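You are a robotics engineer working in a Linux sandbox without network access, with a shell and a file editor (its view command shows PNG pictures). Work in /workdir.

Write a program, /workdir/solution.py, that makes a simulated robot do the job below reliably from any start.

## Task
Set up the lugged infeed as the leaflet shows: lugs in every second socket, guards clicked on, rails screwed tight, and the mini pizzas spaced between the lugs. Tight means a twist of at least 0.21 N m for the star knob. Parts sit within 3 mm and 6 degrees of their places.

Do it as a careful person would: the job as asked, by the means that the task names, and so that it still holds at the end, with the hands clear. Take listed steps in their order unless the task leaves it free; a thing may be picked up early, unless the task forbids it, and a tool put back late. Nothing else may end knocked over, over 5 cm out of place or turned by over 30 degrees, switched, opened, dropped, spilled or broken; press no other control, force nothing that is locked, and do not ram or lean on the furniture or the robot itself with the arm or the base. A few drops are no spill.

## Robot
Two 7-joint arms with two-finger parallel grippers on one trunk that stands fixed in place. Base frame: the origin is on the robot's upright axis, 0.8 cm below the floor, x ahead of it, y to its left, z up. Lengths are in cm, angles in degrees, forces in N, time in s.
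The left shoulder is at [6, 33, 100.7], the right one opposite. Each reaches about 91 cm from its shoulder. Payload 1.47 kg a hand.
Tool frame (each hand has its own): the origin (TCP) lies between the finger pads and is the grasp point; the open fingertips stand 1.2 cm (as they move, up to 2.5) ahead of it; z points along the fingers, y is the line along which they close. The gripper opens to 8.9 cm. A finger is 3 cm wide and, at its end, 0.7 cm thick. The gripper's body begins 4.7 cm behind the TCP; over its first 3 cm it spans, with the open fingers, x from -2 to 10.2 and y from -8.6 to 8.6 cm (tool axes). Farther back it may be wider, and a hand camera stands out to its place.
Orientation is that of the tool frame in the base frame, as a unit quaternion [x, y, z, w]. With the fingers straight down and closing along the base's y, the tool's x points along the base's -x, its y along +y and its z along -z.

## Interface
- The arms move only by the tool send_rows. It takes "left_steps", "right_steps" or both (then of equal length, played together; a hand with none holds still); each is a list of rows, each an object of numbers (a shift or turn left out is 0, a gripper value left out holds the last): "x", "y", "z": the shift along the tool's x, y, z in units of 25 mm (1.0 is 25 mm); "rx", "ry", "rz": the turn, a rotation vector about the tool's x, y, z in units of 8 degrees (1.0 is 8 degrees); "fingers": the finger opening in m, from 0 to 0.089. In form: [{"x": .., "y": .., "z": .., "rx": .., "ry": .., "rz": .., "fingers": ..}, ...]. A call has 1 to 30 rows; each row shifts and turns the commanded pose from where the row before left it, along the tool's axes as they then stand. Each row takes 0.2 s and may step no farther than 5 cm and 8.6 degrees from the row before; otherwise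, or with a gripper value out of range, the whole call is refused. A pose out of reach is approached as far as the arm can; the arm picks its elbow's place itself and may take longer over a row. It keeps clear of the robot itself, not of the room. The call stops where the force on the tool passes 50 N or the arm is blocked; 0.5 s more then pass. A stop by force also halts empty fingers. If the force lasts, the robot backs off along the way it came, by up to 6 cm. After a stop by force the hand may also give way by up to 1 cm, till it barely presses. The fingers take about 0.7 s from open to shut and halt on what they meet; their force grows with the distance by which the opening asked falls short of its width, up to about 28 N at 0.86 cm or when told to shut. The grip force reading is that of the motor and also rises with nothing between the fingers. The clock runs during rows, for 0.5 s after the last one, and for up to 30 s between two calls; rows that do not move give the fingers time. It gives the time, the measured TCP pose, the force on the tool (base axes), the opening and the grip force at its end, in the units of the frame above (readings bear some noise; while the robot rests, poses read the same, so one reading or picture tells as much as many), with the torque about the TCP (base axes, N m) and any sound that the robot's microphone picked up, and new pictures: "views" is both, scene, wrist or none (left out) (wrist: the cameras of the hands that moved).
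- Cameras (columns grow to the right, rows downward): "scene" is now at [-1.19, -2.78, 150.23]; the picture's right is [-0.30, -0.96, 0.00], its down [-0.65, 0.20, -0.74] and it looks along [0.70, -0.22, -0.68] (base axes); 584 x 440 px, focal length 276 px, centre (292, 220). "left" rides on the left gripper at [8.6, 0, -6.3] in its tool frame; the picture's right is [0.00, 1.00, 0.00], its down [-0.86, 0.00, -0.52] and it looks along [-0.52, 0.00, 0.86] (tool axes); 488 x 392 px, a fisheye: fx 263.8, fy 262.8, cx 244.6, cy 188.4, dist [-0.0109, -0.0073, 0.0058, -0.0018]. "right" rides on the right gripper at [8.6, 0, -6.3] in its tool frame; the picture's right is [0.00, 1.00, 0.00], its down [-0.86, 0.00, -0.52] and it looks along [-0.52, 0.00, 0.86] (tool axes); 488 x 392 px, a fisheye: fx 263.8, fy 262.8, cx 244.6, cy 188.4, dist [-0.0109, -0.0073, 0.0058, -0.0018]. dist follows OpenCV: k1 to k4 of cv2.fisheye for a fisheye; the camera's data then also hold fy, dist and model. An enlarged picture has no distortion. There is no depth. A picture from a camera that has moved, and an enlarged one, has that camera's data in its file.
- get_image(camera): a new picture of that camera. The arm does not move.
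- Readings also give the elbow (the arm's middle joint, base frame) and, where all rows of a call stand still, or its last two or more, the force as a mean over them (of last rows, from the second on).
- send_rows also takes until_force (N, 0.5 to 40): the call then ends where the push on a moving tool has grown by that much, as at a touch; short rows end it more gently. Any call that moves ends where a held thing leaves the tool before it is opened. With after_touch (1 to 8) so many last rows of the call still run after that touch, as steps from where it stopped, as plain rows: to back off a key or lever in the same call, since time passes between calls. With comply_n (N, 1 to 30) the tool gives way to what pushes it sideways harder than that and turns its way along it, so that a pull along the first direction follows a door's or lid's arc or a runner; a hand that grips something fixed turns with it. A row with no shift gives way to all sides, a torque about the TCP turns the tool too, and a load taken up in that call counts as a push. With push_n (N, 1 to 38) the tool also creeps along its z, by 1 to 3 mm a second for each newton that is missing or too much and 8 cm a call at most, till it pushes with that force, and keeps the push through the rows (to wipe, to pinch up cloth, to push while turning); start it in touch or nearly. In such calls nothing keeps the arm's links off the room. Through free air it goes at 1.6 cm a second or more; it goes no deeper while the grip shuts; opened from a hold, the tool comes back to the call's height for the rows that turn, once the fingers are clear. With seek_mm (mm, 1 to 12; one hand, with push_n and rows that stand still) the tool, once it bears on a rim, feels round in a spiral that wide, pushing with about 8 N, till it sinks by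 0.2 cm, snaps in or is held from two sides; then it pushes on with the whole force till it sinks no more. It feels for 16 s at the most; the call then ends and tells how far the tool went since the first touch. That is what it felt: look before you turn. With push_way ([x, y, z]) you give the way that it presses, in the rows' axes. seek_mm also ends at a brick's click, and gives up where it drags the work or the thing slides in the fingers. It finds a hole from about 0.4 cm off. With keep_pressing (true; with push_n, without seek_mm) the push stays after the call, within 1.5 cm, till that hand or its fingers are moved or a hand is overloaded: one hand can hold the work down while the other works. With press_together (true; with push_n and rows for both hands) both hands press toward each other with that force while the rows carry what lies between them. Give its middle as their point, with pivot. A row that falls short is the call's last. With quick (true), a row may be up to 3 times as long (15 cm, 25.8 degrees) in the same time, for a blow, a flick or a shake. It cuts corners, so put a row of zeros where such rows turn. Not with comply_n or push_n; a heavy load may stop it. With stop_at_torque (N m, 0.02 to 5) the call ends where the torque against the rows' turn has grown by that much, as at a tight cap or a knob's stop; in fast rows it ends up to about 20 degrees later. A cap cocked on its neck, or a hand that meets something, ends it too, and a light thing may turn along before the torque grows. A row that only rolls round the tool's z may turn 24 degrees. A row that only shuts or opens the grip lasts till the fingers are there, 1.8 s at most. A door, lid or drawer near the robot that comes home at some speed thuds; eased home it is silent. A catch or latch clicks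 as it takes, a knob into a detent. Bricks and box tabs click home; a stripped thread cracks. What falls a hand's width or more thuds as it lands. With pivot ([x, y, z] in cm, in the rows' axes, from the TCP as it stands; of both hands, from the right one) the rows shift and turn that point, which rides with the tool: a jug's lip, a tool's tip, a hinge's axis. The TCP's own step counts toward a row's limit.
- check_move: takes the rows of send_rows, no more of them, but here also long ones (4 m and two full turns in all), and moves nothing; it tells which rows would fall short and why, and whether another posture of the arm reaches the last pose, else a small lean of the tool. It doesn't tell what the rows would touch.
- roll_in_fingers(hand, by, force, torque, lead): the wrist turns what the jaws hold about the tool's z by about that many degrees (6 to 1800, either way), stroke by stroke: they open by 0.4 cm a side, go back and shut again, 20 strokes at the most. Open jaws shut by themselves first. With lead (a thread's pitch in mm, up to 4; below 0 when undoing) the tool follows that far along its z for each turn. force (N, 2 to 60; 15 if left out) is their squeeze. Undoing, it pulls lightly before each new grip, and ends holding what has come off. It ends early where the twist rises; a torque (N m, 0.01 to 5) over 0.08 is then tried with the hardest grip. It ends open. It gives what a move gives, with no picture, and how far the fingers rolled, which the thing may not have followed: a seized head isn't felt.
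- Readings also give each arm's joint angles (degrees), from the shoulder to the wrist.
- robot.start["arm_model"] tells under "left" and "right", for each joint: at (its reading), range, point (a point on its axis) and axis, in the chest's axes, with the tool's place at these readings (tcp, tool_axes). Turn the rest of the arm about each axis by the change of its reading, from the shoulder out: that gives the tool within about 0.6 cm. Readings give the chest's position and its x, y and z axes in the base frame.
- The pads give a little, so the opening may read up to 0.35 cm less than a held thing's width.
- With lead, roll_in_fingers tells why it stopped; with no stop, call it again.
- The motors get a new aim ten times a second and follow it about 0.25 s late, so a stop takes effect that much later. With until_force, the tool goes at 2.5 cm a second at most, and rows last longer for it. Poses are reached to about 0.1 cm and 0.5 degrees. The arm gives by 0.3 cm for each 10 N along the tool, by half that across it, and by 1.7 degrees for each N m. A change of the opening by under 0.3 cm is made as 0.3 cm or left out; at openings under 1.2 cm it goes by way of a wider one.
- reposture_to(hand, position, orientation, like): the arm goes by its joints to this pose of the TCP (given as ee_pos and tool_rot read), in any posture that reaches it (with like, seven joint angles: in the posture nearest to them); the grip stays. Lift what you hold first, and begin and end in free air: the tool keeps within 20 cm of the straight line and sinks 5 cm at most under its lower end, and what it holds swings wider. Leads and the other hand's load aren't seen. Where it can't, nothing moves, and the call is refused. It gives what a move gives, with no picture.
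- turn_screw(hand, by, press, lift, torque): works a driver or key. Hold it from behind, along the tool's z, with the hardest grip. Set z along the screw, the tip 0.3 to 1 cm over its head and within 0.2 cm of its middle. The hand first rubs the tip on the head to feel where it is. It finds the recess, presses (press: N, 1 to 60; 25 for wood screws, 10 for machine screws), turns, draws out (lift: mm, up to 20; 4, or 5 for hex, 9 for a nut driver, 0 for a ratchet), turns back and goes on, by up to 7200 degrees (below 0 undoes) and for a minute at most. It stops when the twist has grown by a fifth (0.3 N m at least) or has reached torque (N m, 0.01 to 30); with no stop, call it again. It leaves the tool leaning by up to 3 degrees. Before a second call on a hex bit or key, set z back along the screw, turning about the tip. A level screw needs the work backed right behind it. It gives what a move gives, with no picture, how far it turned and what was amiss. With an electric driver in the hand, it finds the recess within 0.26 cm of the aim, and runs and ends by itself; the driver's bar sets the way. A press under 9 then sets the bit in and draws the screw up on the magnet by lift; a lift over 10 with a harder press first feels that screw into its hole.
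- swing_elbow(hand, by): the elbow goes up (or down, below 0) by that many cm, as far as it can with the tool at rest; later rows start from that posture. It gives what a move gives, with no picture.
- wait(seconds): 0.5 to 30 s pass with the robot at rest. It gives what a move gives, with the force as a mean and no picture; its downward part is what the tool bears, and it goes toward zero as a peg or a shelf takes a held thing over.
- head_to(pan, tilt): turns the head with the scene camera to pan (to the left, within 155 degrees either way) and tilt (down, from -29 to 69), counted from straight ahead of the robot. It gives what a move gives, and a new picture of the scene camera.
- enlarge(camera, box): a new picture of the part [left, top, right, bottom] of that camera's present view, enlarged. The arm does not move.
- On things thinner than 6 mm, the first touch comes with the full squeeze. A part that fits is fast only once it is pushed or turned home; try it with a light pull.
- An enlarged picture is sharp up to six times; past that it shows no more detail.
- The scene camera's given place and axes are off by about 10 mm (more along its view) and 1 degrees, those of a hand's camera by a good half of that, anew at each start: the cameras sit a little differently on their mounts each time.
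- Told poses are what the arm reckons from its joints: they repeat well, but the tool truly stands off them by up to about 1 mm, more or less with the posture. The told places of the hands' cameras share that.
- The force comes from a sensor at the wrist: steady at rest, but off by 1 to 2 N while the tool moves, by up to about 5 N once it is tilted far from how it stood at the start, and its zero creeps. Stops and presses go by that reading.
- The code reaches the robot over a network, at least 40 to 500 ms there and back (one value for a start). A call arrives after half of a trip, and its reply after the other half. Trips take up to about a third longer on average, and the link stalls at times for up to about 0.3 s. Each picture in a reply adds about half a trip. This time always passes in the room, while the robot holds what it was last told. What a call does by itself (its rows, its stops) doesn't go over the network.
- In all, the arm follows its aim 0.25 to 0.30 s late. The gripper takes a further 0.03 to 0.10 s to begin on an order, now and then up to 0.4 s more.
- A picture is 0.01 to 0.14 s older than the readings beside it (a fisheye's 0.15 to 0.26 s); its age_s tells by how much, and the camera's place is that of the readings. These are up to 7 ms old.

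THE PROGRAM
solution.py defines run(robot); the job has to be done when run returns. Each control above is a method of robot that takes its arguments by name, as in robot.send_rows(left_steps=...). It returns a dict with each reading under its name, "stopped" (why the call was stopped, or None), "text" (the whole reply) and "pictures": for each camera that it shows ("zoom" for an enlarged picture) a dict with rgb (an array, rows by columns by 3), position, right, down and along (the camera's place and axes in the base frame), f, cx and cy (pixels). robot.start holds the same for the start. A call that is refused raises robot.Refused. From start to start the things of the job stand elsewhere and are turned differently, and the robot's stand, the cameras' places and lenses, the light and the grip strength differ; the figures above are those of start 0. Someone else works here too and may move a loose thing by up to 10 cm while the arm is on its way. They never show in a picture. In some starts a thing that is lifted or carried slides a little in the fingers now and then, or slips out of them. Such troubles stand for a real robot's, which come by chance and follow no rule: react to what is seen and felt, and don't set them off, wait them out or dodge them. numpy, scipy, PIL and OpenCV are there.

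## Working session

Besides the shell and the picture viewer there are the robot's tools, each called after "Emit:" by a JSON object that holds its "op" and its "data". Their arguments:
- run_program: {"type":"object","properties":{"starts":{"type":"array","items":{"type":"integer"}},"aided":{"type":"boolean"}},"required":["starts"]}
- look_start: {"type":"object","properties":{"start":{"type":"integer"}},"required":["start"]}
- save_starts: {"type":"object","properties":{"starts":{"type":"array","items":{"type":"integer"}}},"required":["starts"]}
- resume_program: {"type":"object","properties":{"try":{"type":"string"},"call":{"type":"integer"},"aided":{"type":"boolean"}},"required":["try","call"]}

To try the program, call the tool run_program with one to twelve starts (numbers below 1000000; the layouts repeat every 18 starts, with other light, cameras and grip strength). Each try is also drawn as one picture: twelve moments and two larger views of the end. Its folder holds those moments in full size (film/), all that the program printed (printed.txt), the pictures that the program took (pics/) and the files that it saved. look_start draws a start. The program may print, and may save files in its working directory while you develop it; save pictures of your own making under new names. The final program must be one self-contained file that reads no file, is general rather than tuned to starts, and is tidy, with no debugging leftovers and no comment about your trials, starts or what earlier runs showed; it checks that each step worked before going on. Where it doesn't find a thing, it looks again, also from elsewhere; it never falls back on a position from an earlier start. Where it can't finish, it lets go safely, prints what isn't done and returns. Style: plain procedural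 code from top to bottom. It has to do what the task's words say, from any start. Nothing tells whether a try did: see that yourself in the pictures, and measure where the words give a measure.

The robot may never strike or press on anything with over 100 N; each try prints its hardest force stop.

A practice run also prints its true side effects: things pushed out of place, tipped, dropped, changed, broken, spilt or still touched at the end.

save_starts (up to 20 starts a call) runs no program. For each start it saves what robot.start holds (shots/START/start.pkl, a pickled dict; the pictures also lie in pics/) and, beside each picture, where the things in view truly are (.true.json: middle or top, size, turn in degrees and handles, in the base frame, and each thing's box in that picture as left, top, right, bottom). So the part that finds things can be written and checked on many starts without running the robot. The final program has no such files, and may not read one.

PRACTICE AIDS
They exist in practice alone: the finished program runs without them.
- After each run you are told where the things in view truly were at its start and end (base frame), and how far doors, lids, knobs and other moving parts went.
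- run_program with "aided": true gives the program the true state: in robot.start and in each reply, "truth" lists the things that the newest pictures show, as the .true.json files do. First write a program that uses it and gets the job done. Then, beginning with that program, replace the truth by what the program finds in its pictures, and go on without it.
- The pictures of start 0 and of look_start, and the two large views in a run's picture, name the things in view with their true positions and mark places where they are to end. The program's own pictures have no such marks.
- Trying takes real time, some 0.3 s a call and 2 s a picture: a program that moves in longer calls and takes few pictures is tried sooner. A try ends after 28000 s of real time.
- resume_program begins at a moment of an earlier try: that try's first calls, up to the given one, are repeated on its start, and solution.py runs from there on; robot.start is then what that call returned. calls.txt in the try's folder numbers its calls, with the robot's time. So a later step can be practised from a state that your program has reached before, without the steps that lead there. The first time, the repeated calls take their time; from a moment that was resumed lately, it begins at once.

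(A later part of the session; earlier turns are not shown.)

```bash
cd /workdir && cat src/a_base.py src/b_views.py src/c_bed.py
```

```text
"""Sets up the lugged infeed: lugs, guards, rails with their star knobs, then the pizzas.

Lengths are in cm, angles in degrees, poses are 4 x 4 matrices in the base frame.
The bed frame lies on top of the middle socket: x along the chain, y away from the robot.
A part's frame lies in the middle of its foot, with z up when it stands as it is fitted.
"""
import re
from contextlib import suppress
from functools import cache
from itertools import product
from types import SimpleNamespace

import cv2
import numpy as np
from numpy.linalg import inv, norm
from scipy import ndimage
from scipy.optimize import least_squares
from scipy.spatial import Delaunay
from scipy.spatial.transform import Rotation

# The infeed, in the bed frame.
WORK_HEIGHT = 80.0
TABLE_COLOUR = np.array([92.0, 101.0, 110.0])
TABLE_Z, TABLE_EDGE, FRONT_Y = -4.7, -21.0, -14.0
DECK_Z = 0.3
LUG_SEAT = -1.4
BED_HALF = (31.1, 8.45)
SOCKET_XS = np.arange(-25.0, 26.0, 5.0)
BLOCK_X = 28.9
STUD_X, STUD_Y, STUD_TOP = 15.0, 6.55, 1.6
RAIL_Y = 3.75
HOVER, CARRY_HEIGHT, SWING_HEIGHT = 4.0, 4.8, 9.5
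KNOB_SEAT, KNOB_TRAVEL, THREAD_PITCH = 0.72, 0.75, 0.125
SNUG, TIGHT = 0.24, 0.36
TRAY_Z, BOARD_Z = TABLE_Z + 2.0, TABLE_Z + 0.8
PIZZA_GRIP = 4.65

# The robot.
SHOULDERS = {"left": (6.0, 33.0, 100.7), "right": (6.0, -33.0, 100.7)}
UPPER_ARM, FOREARM, WRIST_BACK, WRIST_SIDE = 29.77, 35.12, 24.7, 7.6
MAX_STRETCH = 64.0
FULL_OPENING = 8.9
UP = np.array([0.0, 0.0, 1.0])


class Mishap(Exception):
    """One attempt went wrong; another may work."""


class Unfinished(Exception):
    """A step of the job could not be done."""


# ---------------------------------------------------------------- poses

def wrap(angle, period=360.0):
    return (angle + period / 2) % period - period / 2


def frame(position=(0, 0, 0), turn=(0, 0, 0)):
    """The pose at a position, turned by a rotation vector."""
    pose = np.eye(4)
    pose[:3, :3] = cv2.Rodrigues(np.radians(np.array(turn, float)))[0]
    pose[:3, 3] = position
    return pose


def upright(position, yaw=0.0):
    return frame(position, (0, 0, yaw))


def shifted(pose, shift):
    return frame(shift) @ pose


def raised(pose, height):
    return shifted(pose, height * UP)


def turned(pose, turn, about):
    """The pose turned by a rotation vector (base axes) about a point."""
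    return frame(about, turn) @ frame(-np.asarray(about)) @ pose


def apply(pose, points):
    return np.asarray(points, float) @ pose[:3, :3].T + pose[:3, 3]


def turn_of(pose):
    return Rotation.from_matrix(pose[:3, :3]).as_rotvec(degrees=True)


def bearing(vector):
    return np.degrees(np.arctan2(vector[1], vector[0]))


def yaw_of(pose):
    return bearing(pose[:3, 0])


def tilt_of(pose):
    return np.degrees(np.arccos(np.clip(pose[2, 2], -1, 1)))


def lean(tilt, toward):
    """The rotation vector that swings hanging fingers out toward a bearing."""
    return tilt * np.array([np.sin(np.radians(toward)), -np.cos(np.radians(toward)), 0.0])


def tool_pose(position, heading, swing=(0, 0, 0)):
    """Fingers down, with the camera side toward the heading, then swung."""
    return frame(position, swing) @ upright((0, 0, 0), heading) @ np.diag([1.0, -1.0, -1.0, 1.0])


def heading_and_swing(pose):
    axis = np.cross(-UP, pose[:3, 2])
    swing = axis / max(norm(axis), 1e-9) * np.degrees(np.arctan2(norm(axis), -pose[2, 2]))
    return yaw_of(frame(turn=-swing) @ pose), swing


def box(x, y, z):
    """The corners of a box; a single number is a half width."""
    return np.array(list(product(*[(-s, s) if np.isscalar(s) else s for s in (x, y, z)])), float)


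# ---------------------------------------------------------------- moving an arm

def make_arm(robot, name):
    arm = SimpleNamespace(robot=robot, name=name, shoulder=np.array(SHOULDERS[name]),
                          lens=robot.start["pictures"][name], mount=np.eye(4), parked=False)
    arm.gain = np.ones(3)
    arm.side = 1 if name == "right" else -1
    arm.sounds, arm.width = "", None
    take_readings(arm, robot.start)
    arm.aim = arm.pose
    arm.camera = inv(arm.pose) @ told_pose(arm.lens)
    return arm


def take_readings(arm, reply):
    turn = Rotation.from_quat(reply[arm.name + "_tool_rot"]).as_rotvec(degrees=True)
    arm.pose = frame(reply[arm.name + "_ee_pos"], turn)
    arm.force = np.array(reply[arm.name + "_wrist_force"])
    arm.torque = np.array(reply[arm.name + "_torque"])
    arm.opening = reply[arm.name + "_opening"]
    arm.squeeze = reply[arm.name + "_grip_force"]
    arm.joints = reply[arm.name + "_joint angles"]
    arm.stopped = reply["stopped"]
    arm.sounds += "".join(row for row in reply["text"].splitlines() if row.startswith("heard"))


def tip_ahead(opening):
    """How far the fingertips stand ahead of the TCP."""
    return np.sqrt(5.5 ** 2 - (opening / 2 - 0.9) ** 2) - 3.0


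def outward(arm, point):
    return bearing(point - arm.shoulder)


def stretch(arm, pose):
    """The least distance from shoulder to wrist with the tool at this pose."""
    to_wrist = apply(pose, (0, 0, -WRIST_BACK)) - arm.shoulder
    along = to_wrist @ pose[:3, 2]
    return np.hypot(along, norm(to_wrist - along * pose[:3, 2]) - WRIST_SIDE)


def reaches(arm, *poses):
    return all(stretch(arm, pose) <= MAX_STRETCH for pose in poses)


def within_reach(arm, pose):
    """The pose, leant outward as little as the arm needs to get there."""
    position = pose[:3, 3]
    options = [turned(pose, lean(tilt, outward(arm, position)), position) for tilt in range(60)]
    return min(options, key=lambda option: max(stretch(arm, option), MAX_STRETCH + 0.1))


def fingertips_on(arm, point, opening, spin=0):
    """The most upright pose of the tool that has the lowest edges of the pads on a point."""
    tool = within_reach(arm, tool_pose(point + HOVER * UP, outward(arm, point) + spin))
    corners = apply(tool, np.concatenate(gripper_solids(opening)[:2]))
    return shifted(tool, point - corners[corners[:, 2] < corners[:, 2].min() + 0.03].mean(0))


def line(start, end, step=3.5, spin=None):
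    """Poses in steps of a row from one pose to another; spin is the change of heading."""
    (heading, swing), (last_heading, last_swing) = heading_and_swing(start), heading_and_swing(end)
    spin = wrap(last_heading - heading) if spin is None else spin
    way = end[:3, 3] - start[:3, 3]
    turn_step = 8.3 if norm([way, swing, last_swing]) > 1e-6 else 23.9
    turn = abs(spin) + norm(last_swing - swing)
    count = int(np.ceil(max(1, norm(way) / step, turn / turn_step)))
    return [tool_pose(start[:3, 3] + t * way, heading + t * spin, swing + t * (last_swing - swing))
            for t in np.arange(1, count + 1) / count]


def holds(arm):
    """Whether the part that the hand took is still between its fingers."""
    return arm.width is not None and abs(arm.opening - arm.width) < 0.7 and arm.squeeze > 0.8


def check_hold(arm):
    if arm.width is not None and not holds(arm):
        raise Mishap("the part is not in the fingers")


def send(arm, poses, opening=None, **options):
    """Drives the tool through the poses, a row each. False if the arm was stopped."""
    path = [arm.aim] + poses[:30]
    steps = [inv(a) @ b for a, b in zip(path, path[1:])]
    rows = [dict(zip(("x", "y", "z", "rx", "ry", "rz"),
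                     np.r_[step[:3, 3] / 2.5, turn_of(step) / 8].round(6).tolist()))
            for step in steps]
    if opening is not None:
        rows[0]["fingers"] = round(float(np.clip(opening, 0, FULL_OPENING)) / 100, 5)
    take_readings(arm, arm.robot.send_rows(**{arm.name + "_steps": rows}, **options))
    arm.parked = False
    arm.aim = arm.pose if arm.stopped or "push_n" in options else path[-1]
    rest = poses[30:]
    if "left the tool" in (arm.stopped or ""):
        # A light grip that settles is also reported as a loss, so the fingers are asked again.
        row = int((re.findall(r"row (\d+)", arm.stopped) or [len(rows)])[0])
        take_readings(arm, arm.robot.wait(seconds=0.5))
        rest = line(arm.aim, poses[row - 1], 0.4) + poses[row:]
    check_hold(arm)
    return not arm.stopped and (not rest or send(arm, rest, **options))


def move(arm, pose, step=3.5, **options):
    return send(arm, line(arm.aim, pose, step), **options)


def grip(arm, opening):
    send(arm, [arm.aim], opening)


def is_at(arm, pose, distance=0.14, angle=0.7):
    miss = inv(pose) @ arm.pose
    return norm(miss[:3, 3]) < distance and norm(turn_of(miss)) < angle


def settle(arm, pose):
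    """Moves to a pose in free air, and makes up for what the arm stays off it."""
    for _ in range(3):
        if not move(arm, pose):
            raise Mishap(arm.stopped)
        if is_at(arm, pose):
            return
        arm.aim = arm.pose
    if not is_at(arm, pose, 0.4, 1.5):
        raise Mishap("the arm did not get there")


def posture(arm, pose):
    """Rough joint angles for a pose, with the elbow straight above the line to the wrist."""
    wrist = apply(pose, (0, 0, -WRIST_BACK)) - arm.shoulder
    fingers = pose[:3, 2] @ upright((0, 0, 0), bearing(wrist))[:3, :3]
    tilt = np.arctan2(fingers[0], -fingers[2])
    up, out = wrist[2] - WRIST_SIDE * np.sin(tilt), norm(wrist[:2]) - WRIST_SIDE * np.cos(tilt)
    span = np.clip(np.hypot(up, out), 10, MAX_STRETCH)
    upper, fore = (np.degrees(np.arccos((a ** 2 + span ** 2 - b ** 2) / (2 * a * span)))
                   for a, b in ((UPPER_ARM, FOREARM), (FOREARM, UPPER_ARM)))
    shoulder, elbow = bearing((up, out)) - upper - 10.2, upper + fore + 23.0
    roll = np.clip(wrap(bearing(wrist) - heading_and_swing(pose)[0]), -170, 170)
    return np.array([arm.side * bearing(wrist), shoulder, 0, elbow, 0,
                     180 - np.degrees(tilt) - shoulder - elbow, arm.side * roll])


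def swing_to(arm, pose):
    """Goes to a pose by the joints, which also brings the elbow back up."""
    take_readings(arm, arm.robot.reposture_to(
        hand=arm.name, position=pose[:3, 3].tolist(), like=posture(arm, pose).tolist(),
        orientation=Rotation.from_matrix(pose[:3, :3]).as_quat().tolist()))
    arm.parked = False
    arm.aim = pose if is_at(arm, pose) else arm.pose
    if arm.stopped:
        raise Mishap(arm.stopped)


def wrist_spin(arm, pose):
    """The change of heading toward a pose that keeps the last joint inside its range."""
    ways = [outward(arm, end[:3, 3]) for end in (arm.aim, pose)]
    rolls = [wrap(heading_and_swing(end)[0] - way) for end, way in zip((arm.aim, pose), ways)]
    spin = rolls[1] - rolls[0] + wrap(ways[1] - ways[0])
    return wrap(spin) if abs(wrap(spin)) < 20 else spin


def lifted(arm, pose, height):
    """The pose raised until all of the gripper is this high over the sockets."""
    lowest = apply(pose, np.concatenate(gripper_solids(3.0)))[:, 2].min()
    return raised(pose, max(0.0, arm.bed[2, 3] + height - lowest))


def follow(arm, corners):
    """Goes along the corners of a way; an arm that gets out of shape is set right higher up."""
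    way = [arm.aim] + [within_reach(arm, corner) for corner in corners]
    if not send(arm, [row for a, b in zip(way, way[1:]) for row in line(a, b)]):
        raise Mishap(arm.stopped)
    if abs(arm.joints[2]) > 50 or not is_at(arm, arm.aim, 1, 3):
        swing_over(arm, way[-1])
    settle(arm, way[-1])


def swing_over(arm, pose):
    """Lifts the hand well clear of the work, and swings it to the same height over a pose."""
    move(arm, within_reach(arm, lifted(arm, arm.aim, SWING_HEIGHT)))
    over = within_reach(arm, lifted(arm, pose, SWING_HEIGHT))
    try:
        swing_to(arm, over)
    except arm.robot.Refused:
        send(arm, line(arm.aim, over, spin=wrist_spin(arm, over)))


def travel(arm, pose, height, step=3.0):
    """Goes straight up, across at a height and down to the pose."""
    start, end = lifted(arm, arm.aim, height), lifted(arm, pose, height)
    follow(arm, line(arm.aim, start, step) + line(start, end, step, wrist_spin(arm, pose)))
    if not is_at(arm, pose):
        settle(arm, pose)


def park(arm):
    """Puts an empty hand out of the way, beside the robot."""
    if not arm.parked:
        heading = outward(arm, arm.bed[:3, 3]) - 80 * arm.side
        swing_over(arm, tool_pose(apply(upright(arm.shoulder, heading), (48, 0, 0)), heading))
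        arm.parked = True


def go(arm, pose, opening):
    """Brings an empty hand to a pose above the work."""
    park(arm.other)
    if not is_at(arm, pose, 15, 30):
        swing_over(arm, pose)
    elif not is_at(arm, pose, 1.5, 30):
        travel(arm, within_reach(arm, lifted(arm, pose, CARRY_HEIGHT)), CARRY_HEIGHT)
    if abs(arm.opening - opening) > 0.2:
        grip(arm, opening)
    if not is_at(arm, pose):
        settle(arm, pose)


# ---------------------------------------------------------------- pictures

def gripper_solids(opening):
    """The gripper's outline as convex pieces in the tool frame; the two pads come first."""
    half, tip = opening / 2, tip_ahead(opening)
    finger = [box(1.5, (half, half + 0.7), (tip - 3.5, tip)),
              box(1.6, (half + 0.3, half + 1.3), (tip - 4.0, tip - 1.1)),
              np.r_[box(1.8, (half, half + 1.4), (tip - 4.1,)),
                    box(1.8, (half, half + 3.5), (tip - 6.05,))],
              box(1.8, (half, 0.72 * half + 5.4), (tip - 7.5, tip - 6.3))]
    return ([piece * (1, side, 1) for piece in finger for side in (1, -1)]
            + [box((-2.5, 4.0), 4.9, (-6.0, -4.7)), box((4.0, 10.2), 2.5, (-6.0, -4.7)),
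               box(4.2, 4.2, (-16.0, -7.7))])


def project(view, points, precision=np.float32):
    """The pixels at which a view shows these points."""
    lens = view.lens
    x, y, z = np.moveaxis(apply(inv(view.pose), points), -1, 0)
    if lens.get("model") == "fisheye":
        radius = np.hypot(x, y) + 1e-9
        angle = np.minimum(np.arctan2(radius, z), 1.5)
        scale = angle * np.polyval([*lens["dist"][::-1], 1], angle ** 2) / radius
    else:
        scale = np.sign(lens["f"]) / np.maximum(z * np.sign(lens["f"]), 1e-3)
    return np.stack([lens["cx"] + lens["f"] * x * scale,
                     lens["cy"] + lens.get("fy", lens["f"]) * y * scale], -1).astype(precision)


def sample(image, pixels, outside=0):
    return cv2.remap(image.astype(np.float32), pixels[..., 0], pixels[..., 1], cv2.INTER_LINEAR,
                     borderValue=outside)


def silhouette(view, solids, pose, margin=0):
    """The pixels that convex pieces cover."""
    canvas = np.zeros(view.rgb.shape[:2], np.uint8)
    for solid in solids:
        hull = cv2.convexHull(project(view, apply(pose, solid)))
        cv2.fillConvexPoly(canvas, np.round(hull * 16).astype(np.int32), 1, shift=4)
    return cv2.dilate(canvas, disc(margin)) > 0


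def disc(radius):
    return cv2.getStructuringElement(cv2.MORPH_ELLIPSE, (2 * radius + 1, 2 * radius + 1))


def told_pose(picture):
    axes = np.column_stack([picture["right"], picture["down"], picture["along"]])
    return frame(picture["position"], Rotation.from_matrix(axes).as_rotvec(degrees=True))


def scene_view(picture):
    return SimpleNamespace(lens=picture, rgb=picture["rgb"], pose=told_pose(picture),
                           hidden=np.zeros(picture["rgb"].shape[:2], bool))


def hand_view(arm, picture):
    """A hand camera's picture with its true place, even colours and the gripper masked."""
    view = scene_view(picture)
    view.rgb = (picture["rgb"] * arm.gain).astype(np.float32)
    view.told = view.pose
    view.pose = view.told @ arm.mount
    view.tool = view.told @ inv(arm.camera)
    view.hidden = silhouette(view, gripper_solids(arm.opening)[:8], view.tool, 3)
    rows, columns = np.indices(view.hidden.shape)
    view.hidden |= rows > picture["cy"] + 0.6 * picture["f"]
    view.hidden |= np.hypot(rows - picture["cy"], columns - picture["cx"]) > picture["f"]
    return view


def look(arm):
    return hand_view(arm, arm.robot.get_image(camera=arm.name)["pictures"][arm.name])


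def look_closely(arm, points):
    """An enlarged view that just holds these points."""
    whole = SimpleNamespace(lens=arm.lens, pose=arm.pose @ arm.camera @ arm.mount)
    size = np.array(arm.lens["rgb"].shape[1::-1])
    pixels = np.clip(project(whole, points), 0, size)
    half = np.clip(np.ptp(pixels, axis=0).max() / 2, 45, 150)
    middle = np.clip((pixels.min(0) + pixels.max(0)) / 2, half, size - half)
    reply = arm.robot.enlarge(camera=arm.name, box=[int(v) for v in (*middle - half, *middle + half)])
    return hand_view(arm, reply["pictures"]["zoom"])


def plan_view(view, plane, half, scale):
    """The view redrawn square to a plane, around its origin, at so many pixels a cm."""
    xs, ys = (np.arange(-round(h * scale), round(h * scale) + 1) / scale for h in half)
    pixels = project(view, apply(plane, np.stack(np.meshgrid(xs, ys, 0.0), -1)[:, :, 0]))
    eye = apply(inv(plane), view.pose[:3, 3])
    lens = {"f": -eye[2] * scale, "cx": (eye[0] - xs[0]) * scale, "cy": (eye[1] - ys[0]) * scale}
    return SimpleNamespace(lens=lens, pose=plane @ frame(eye), rgb=sample(view.rgb, pixels),
                           hidden=sample(view.hidden, pixels, 1) > 0.01, scale=scale,
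                           corner=plane @ frame((xs[0], ys[0], 0)))


def point_at(plan, column, row):
    return apply(plan.corner, (column / plan.scale, row / plan.scale, 0))


def outline(plan, solids, pose):
    """Points of the solids (in their own frame) on their visible silhouette, with its normals."""
    points, normals = [], []
    for solid in solids:
        corners = solid[cv2.convexHull(project(plan, apply(pose, solid)), returnPoints=False)[:, 0]]
        corners = np.r_[corners, corners[:1]]
        sides = np.diff(project(plan, apply(pose, corners)), axis=0)
        run = np.r_[0, np.cumsum(norm(sides, axis=1))]
        steps = np.arange(0, run[-1], 0.12 * plan.scale)
        sides = sides[np.searchsorted(run, steps, "right") - 1]
        points.append(np.column_stack([np.interp(steps, run, axis) for axis in corners.T]))
        normals.append(sides[:, ::-1] * np.float32((1, -1)) / norm(sides, axis=1, keepdims=True))
    points, normals = np.concatenate(points), np.concatenate(normals)
    beyond = project(plan, apply(pose, points)) + 2 * normals
    free = sample(silhouette(plan, solids, pose) | plan.hidden, beyond[None], 1)[0] < 0.5
    return points[free], normals[free]


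def edges_near(plan, pixels, normals, reach):
    """How far along each normal the plan's field falls most steeply, in cm; NaN where it hardly does."""
    steps = np.arange(-round(reach * plan.scale) - 1, round(reach * plan.scale) + 2, dtype=np.float32)
    inner, outer = (sample(plan.field, pixels[:, None] + (steps[:, None] + side) * normals[:, None])
                    for side in (-0.08 * plan.scale, 0.08 * plan.scale))
    before, fall, after = ((inner - outer)[:, k:len(steps) - 2 + k] for k in range(3))
    merit = ((fall > before) & (fall >= after) & (fall > 1)) * np.abs(fall) ** 0.5
    best = np.arange(len(pixels)), (merit / (1 + (steps[1:-1] / steps[-1]) ** 2)).argmax(1)
    gaps = steps[1:-1] + (before - after) / np.minimum(2 * (before - 2 * fall + after), -1e-6)
    return np.where(merit[best] > 0, gaps[best] / plan.scale, np.nan)


def fit_outline(plans, solids, place, spreads, finest):
    """Finds the changes for which the solids at place(changes) lie on the edges of the plans' fields.

    Gives the share of the outline that does so, and the pose.
    """
    changes, spreads = np.zeros(len(spreads)), np.array(spreads, float)
    for reach in np.maximum((0.8, 0.5, 0.3, 0.2, 0.15), finest):
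        pose, traces = place(changes * spreads), []
        for plan in plans:
            points, normals = outline(plan, solids, pose)
            if len(points) < 6:
                return 0.0, pose
            pixels = project(plan, apply(pose, points))
            gaps = np.nan_to_num(edges_near(plan, pixels, normals, reach), nan=1e3)
            traces.append((plan, points, normals / plan.scale, pixels + gaps[:, None] * plan.scale * normals))

        def misfit(trial):
            moved = place(trial * spreads)
            misses = np.concatenate([((edges - project(plan, apply(moved, points), float)) * normals).sum(1)
                                     for plan, points, normals, edges in traces]) / (0.6 * reach)
            return np.r_[misses / np.hypot(1, misses), 0.5 * trial]

        result = least_squares(misfit, changes, method="lm", max_nfev=10 * len(changes) + 10)
        changes = result.x
    return np.mean(np.abs(result.fun[:-len(changes)]) < 0.75), place(changes * spreads)


# ---------------------------------------------------------------- measuring the bed

def bed_patterns():
    """How bright the bed and how brown its chain look from above, at two pixels a cm."""
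    x, y = np.abs(np.meshgrid(np.arange(-66, 67) / 2, np.arange(-22, 23) / 2))
    brown = 1.0 * ((np.abs(wrap(x, 5)) < 1.55) & (x < 27) & (y < 1.45))
    bright = 1.0 * ((x < BED_HALF[0]) & (y < BED_HALF[1])) - brown
    bright[(np.abs(x - BLOCK_X) < 1.65) & (y < 2.15)] = -1.5
    return [cv2.GaussianBlur(pattern.astype(np.float32), (0, 0), 0.7)
            for pattern in (bright, brown[20:-20, 12:-12])]


def match_bed(view, guess, leeway, yaws, heights):
    """The score and the pose at which the bed's patterns suit a view best."""
    bright, brown = bed_patterns()
    results = []
    for yaw, height in product(yaws, heights):
        plane = guess @ upright((0, 0, height), yaw)
        plan = plan_view(view, plane, (33 + leeway, 11 + leeway), 2)
        plan.rgb[plan.hidden] = view.rgb[::8, ::8].mean((0, 1))
        grain = np.indices(plan.hidden.shape, np.float32).sum(0) % 2
        warmth = (plan.rgb[..., 0] - plan.rgb[..., 2]) / (plan.rgb.sum(2) + 30) + 0.02 * grain
        scores = (cv2.matchTemplate(plan.rgb.mean(2) + 20 * grain, bright, cv2.TM_CCOEFF_NORMED)
                  + cv2.matchTemplate(warmth[20:-20, 12:-12], brown, cv2.TM_CCOEFF_NORMED))
        _, score, _, (column, row) = cv2.minMaxLoc(scores / 2)
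        middle = point_at(plan, column + 66, row + 22)
        across = bearing(middle) - 90
        results.append((score, upright(middle, across + wrap(yaw_of(plane) - across, 180))))
    return max(results, key=lambda result: result[0])


def bed_in_scene(view):
    """The score and the rough pose of the bed in the scene camera's view."""
    ahead = apply(upright((0, 0, WORK_HEIGHT), bearing(view.pose[:3, 2])), (65, 0, 0))
    _, bed = match_bed(view, upright(ahead), 40, np.arange(0, 180, 2.5), (-6, -3, 0, 3))
    return match_bed(view, bed, 6, np.arange(-2, 2.1, 0.5), range(-4, 5))


def socket_middle(view, guess):
    """The middle of the empty socket's brown top near a pose, or None."""
    plan = plan_view(view, guess, (3.8, 3.8), 30)
    red, _, blue = cv2.split(cv2.GaussianBlur(plan.rgb, (0, 0), 1.2) + 5)
    brown = (red > 1.1 * blue) & (red < 1.9 * blue) & ~plan.hidden
    if brown.mean() < 0.06:
        return None
    brown &= np.abs(np.log(red / np.percentile(red[brown], 60))) < 0.16
    x, y = np.abs(np.meshgrid(*[np.arange(-55, 56) / 30] * 2))
    ring = (x < 1.55) & (y < 1.45) & ((x > 0.67) | (y > 0.88))
    scores = cv2.matchTemplate(np.float32(brown), np.float32(1.5 * ring - 0.5), cv2.TM_CCORR)
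    scores = cv2.GaussianBlur(scores, (0, 0), 2) / ring.sum()
    _, score, _, (column, row) = cv2.minMaxLoc(scores)
    if score < 0.62 or plan.hidden[row:row + 111, column:column + 111].any():
        return None
    row, column = ndimage.center_of_mass(np.maximum(scores - 0.95 * score, 0))
    return point_at(plan, column + 55, row + 55)


def socket_marks(view, bed):
    """The empty sockets in a view: their places in the bed frame, and where they seem to be."""
    marks = [((x, 0, 0), socket_middle(view, bed @ frame((x, 0, 0)))) for x in SOCKET_XS]
    marks = [mark for mark in marks if mark[1] is not None]
    return np.reshape(marks, (-1, 2, 3)).transpose(1, 0, 2)


def adjust(arm, sightings, height_spread=20):
    """Solves for the camera's mount and the bed's pose; gives the usual misfit in cm."""
    def unpack(values):
        return frame(values[:3], values[3:6]), arm.bed @ upright(values[6:9], values[9])

    def misses(values):
        mount, bed = unpack(values)
        found = []
        for (view, places, marks), sag in zip(sightings, values[10:].reshape(-1, 3)):
            rays = apply(inv(view.pose), marks)
            expected = apply(inv(view.told @ mount), apply(bed, places) + sag)
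            found.append(np.cross(expected, rays / norm(rays, axis=1, keepdims=True)))
        return np.concatenate(found)

    spreads = np.r_[[0.6] * 6, 20, 20, height_spread, 20, [0.035] * 3 * len(sightings)]
    values = least_squares(lambda v: np.r_[misses(v).ravel() / 0.025, v / spreads],
                           np.zeros(len(spreads)), loss="soft_l1", f_scale=2, x_scale=0.1).x
    misfit = np.median(norm(misses(values), axis=1))
    arm.mount, arm.bed = unpack(values)
    return misfit


def viewpoint(arm, place, height, turn=0, tilt=20, back=0):
    """A tool pose with the camera this high over a place in the bed frame, looking back at it."""
    point = apply(arm.bed, place)
    heading = yaw_of(arm.bed) + 90 + turn
    tilt *= np.clip((norm((point - arm.shoulder)[:2]) - 30) / 25, 0, 1)
    pose = tool_pose((0, 0, 0), heading, lean(tilt, heading))
    eye = apply(upright(point, heading), (back, 0, height))
    return within_reach(arm, shifted(pose, eye - (pose @ arm.camera)[:3, 3]))


def find_bed(robot, arms):
    """The bed's rough pose, from the scene camera once the arms are out of its way."""
    pan, tilt = robot.start["head pan, tilt"]
    for arm in arms:
        arm.bed = upright((0, 0, WORK_HEIGHT), pan) @ upright((65, 0, 0), -90)
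        park(arm)
    for turn in (0, -30, 30, -60, 60):
        reply = robot.head_to(pan=pan + turn, tilt=48 if turn else tilt)
        score, bed = bed_in_scene(scene_view(reply["pictures"]["scene"]))
        if score > 0.48:
            return bed
    raise Unfinished("the infeed was not found")


def feel_deck(arm):
    """Corrects the bed's height by a light touch on its deck."""
    tool = fingertips_on(arm, apply(arm.bed, (7 * arm.side, -5.3, DECK_Z)), 2)
    go(arm, raised(tool, HOVER), 2)
    move(arm, raised(tool, 1.5))
    arm.bed = raised(arm.bed, lower(arm, tool, 3, 1.0))


def calibrate(arm):
    """Measures the bed with this arm's camera, and with it how that camera sits on the hand."""
    near = [x for x in SOCKET_XS[1:-1] if norm((apply(arm.bed, (x, 0, 0)) - arm.shoulder)[:2]) < 80]
    first, middle, last = near[0], np.mean(near), near[-1]
    for x, height in ((middle, 33), (first, 28), (last, 28)):
        go(arm, viewpoint(arm, (x, 0, 0), height, tilt=28), FULL_OPENING)
        view = look(arm)
        score, bed = match_bed(view, arm.bed, 14, np.arange(-5, 5.1), np.arange(-6, 6.1, 0.5))
        if score > 0.45:
            break
    else:
        raise Unfinished("the infeed was not found from above")
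    table = plan_view(view, bed @ frame((x, 14, TABLE_Z)), (15, 3), 2)
    arm.bed, arm.gain = bed, TABLE_COLOUR / np.median(table.rgb[~table.hidden], axis=0)
    view = hand_view(arm, view.lens)
    sightings = [(view, *socket_marks(view, arm.bed))]
    for x, turn, tilt, back in ((middle, 0, 35, -3), (first, 0, 0, 7), (last, 0, 0, 7),
                                (last, 90, 0, 7), (first, 90, 0, 7),
                                (first, -90, 0, 7), (last, -90, 0, 7)):
        adjust(arm, sightings)
        go(arm, viewpoint(arm, (x, 0, 0), 16, turn, tilt, back), FULL_OPENING)
        view = look_closely(arm, apply(arm.bed, box((x - 7.5, x + 7.5), 2.5, (0,))))
        sightings.append((view, *socket_marks(view, arm.bed)))
    if sum(len(marks) > 1 for _, _, marks in sightings) < 5 or adjust(arm, sightings) > 0.06:
        raise Unfinished("the infeed could not be measured")
    feel_deck(arm)
    adjust(arm, sightings, 0.02)
```

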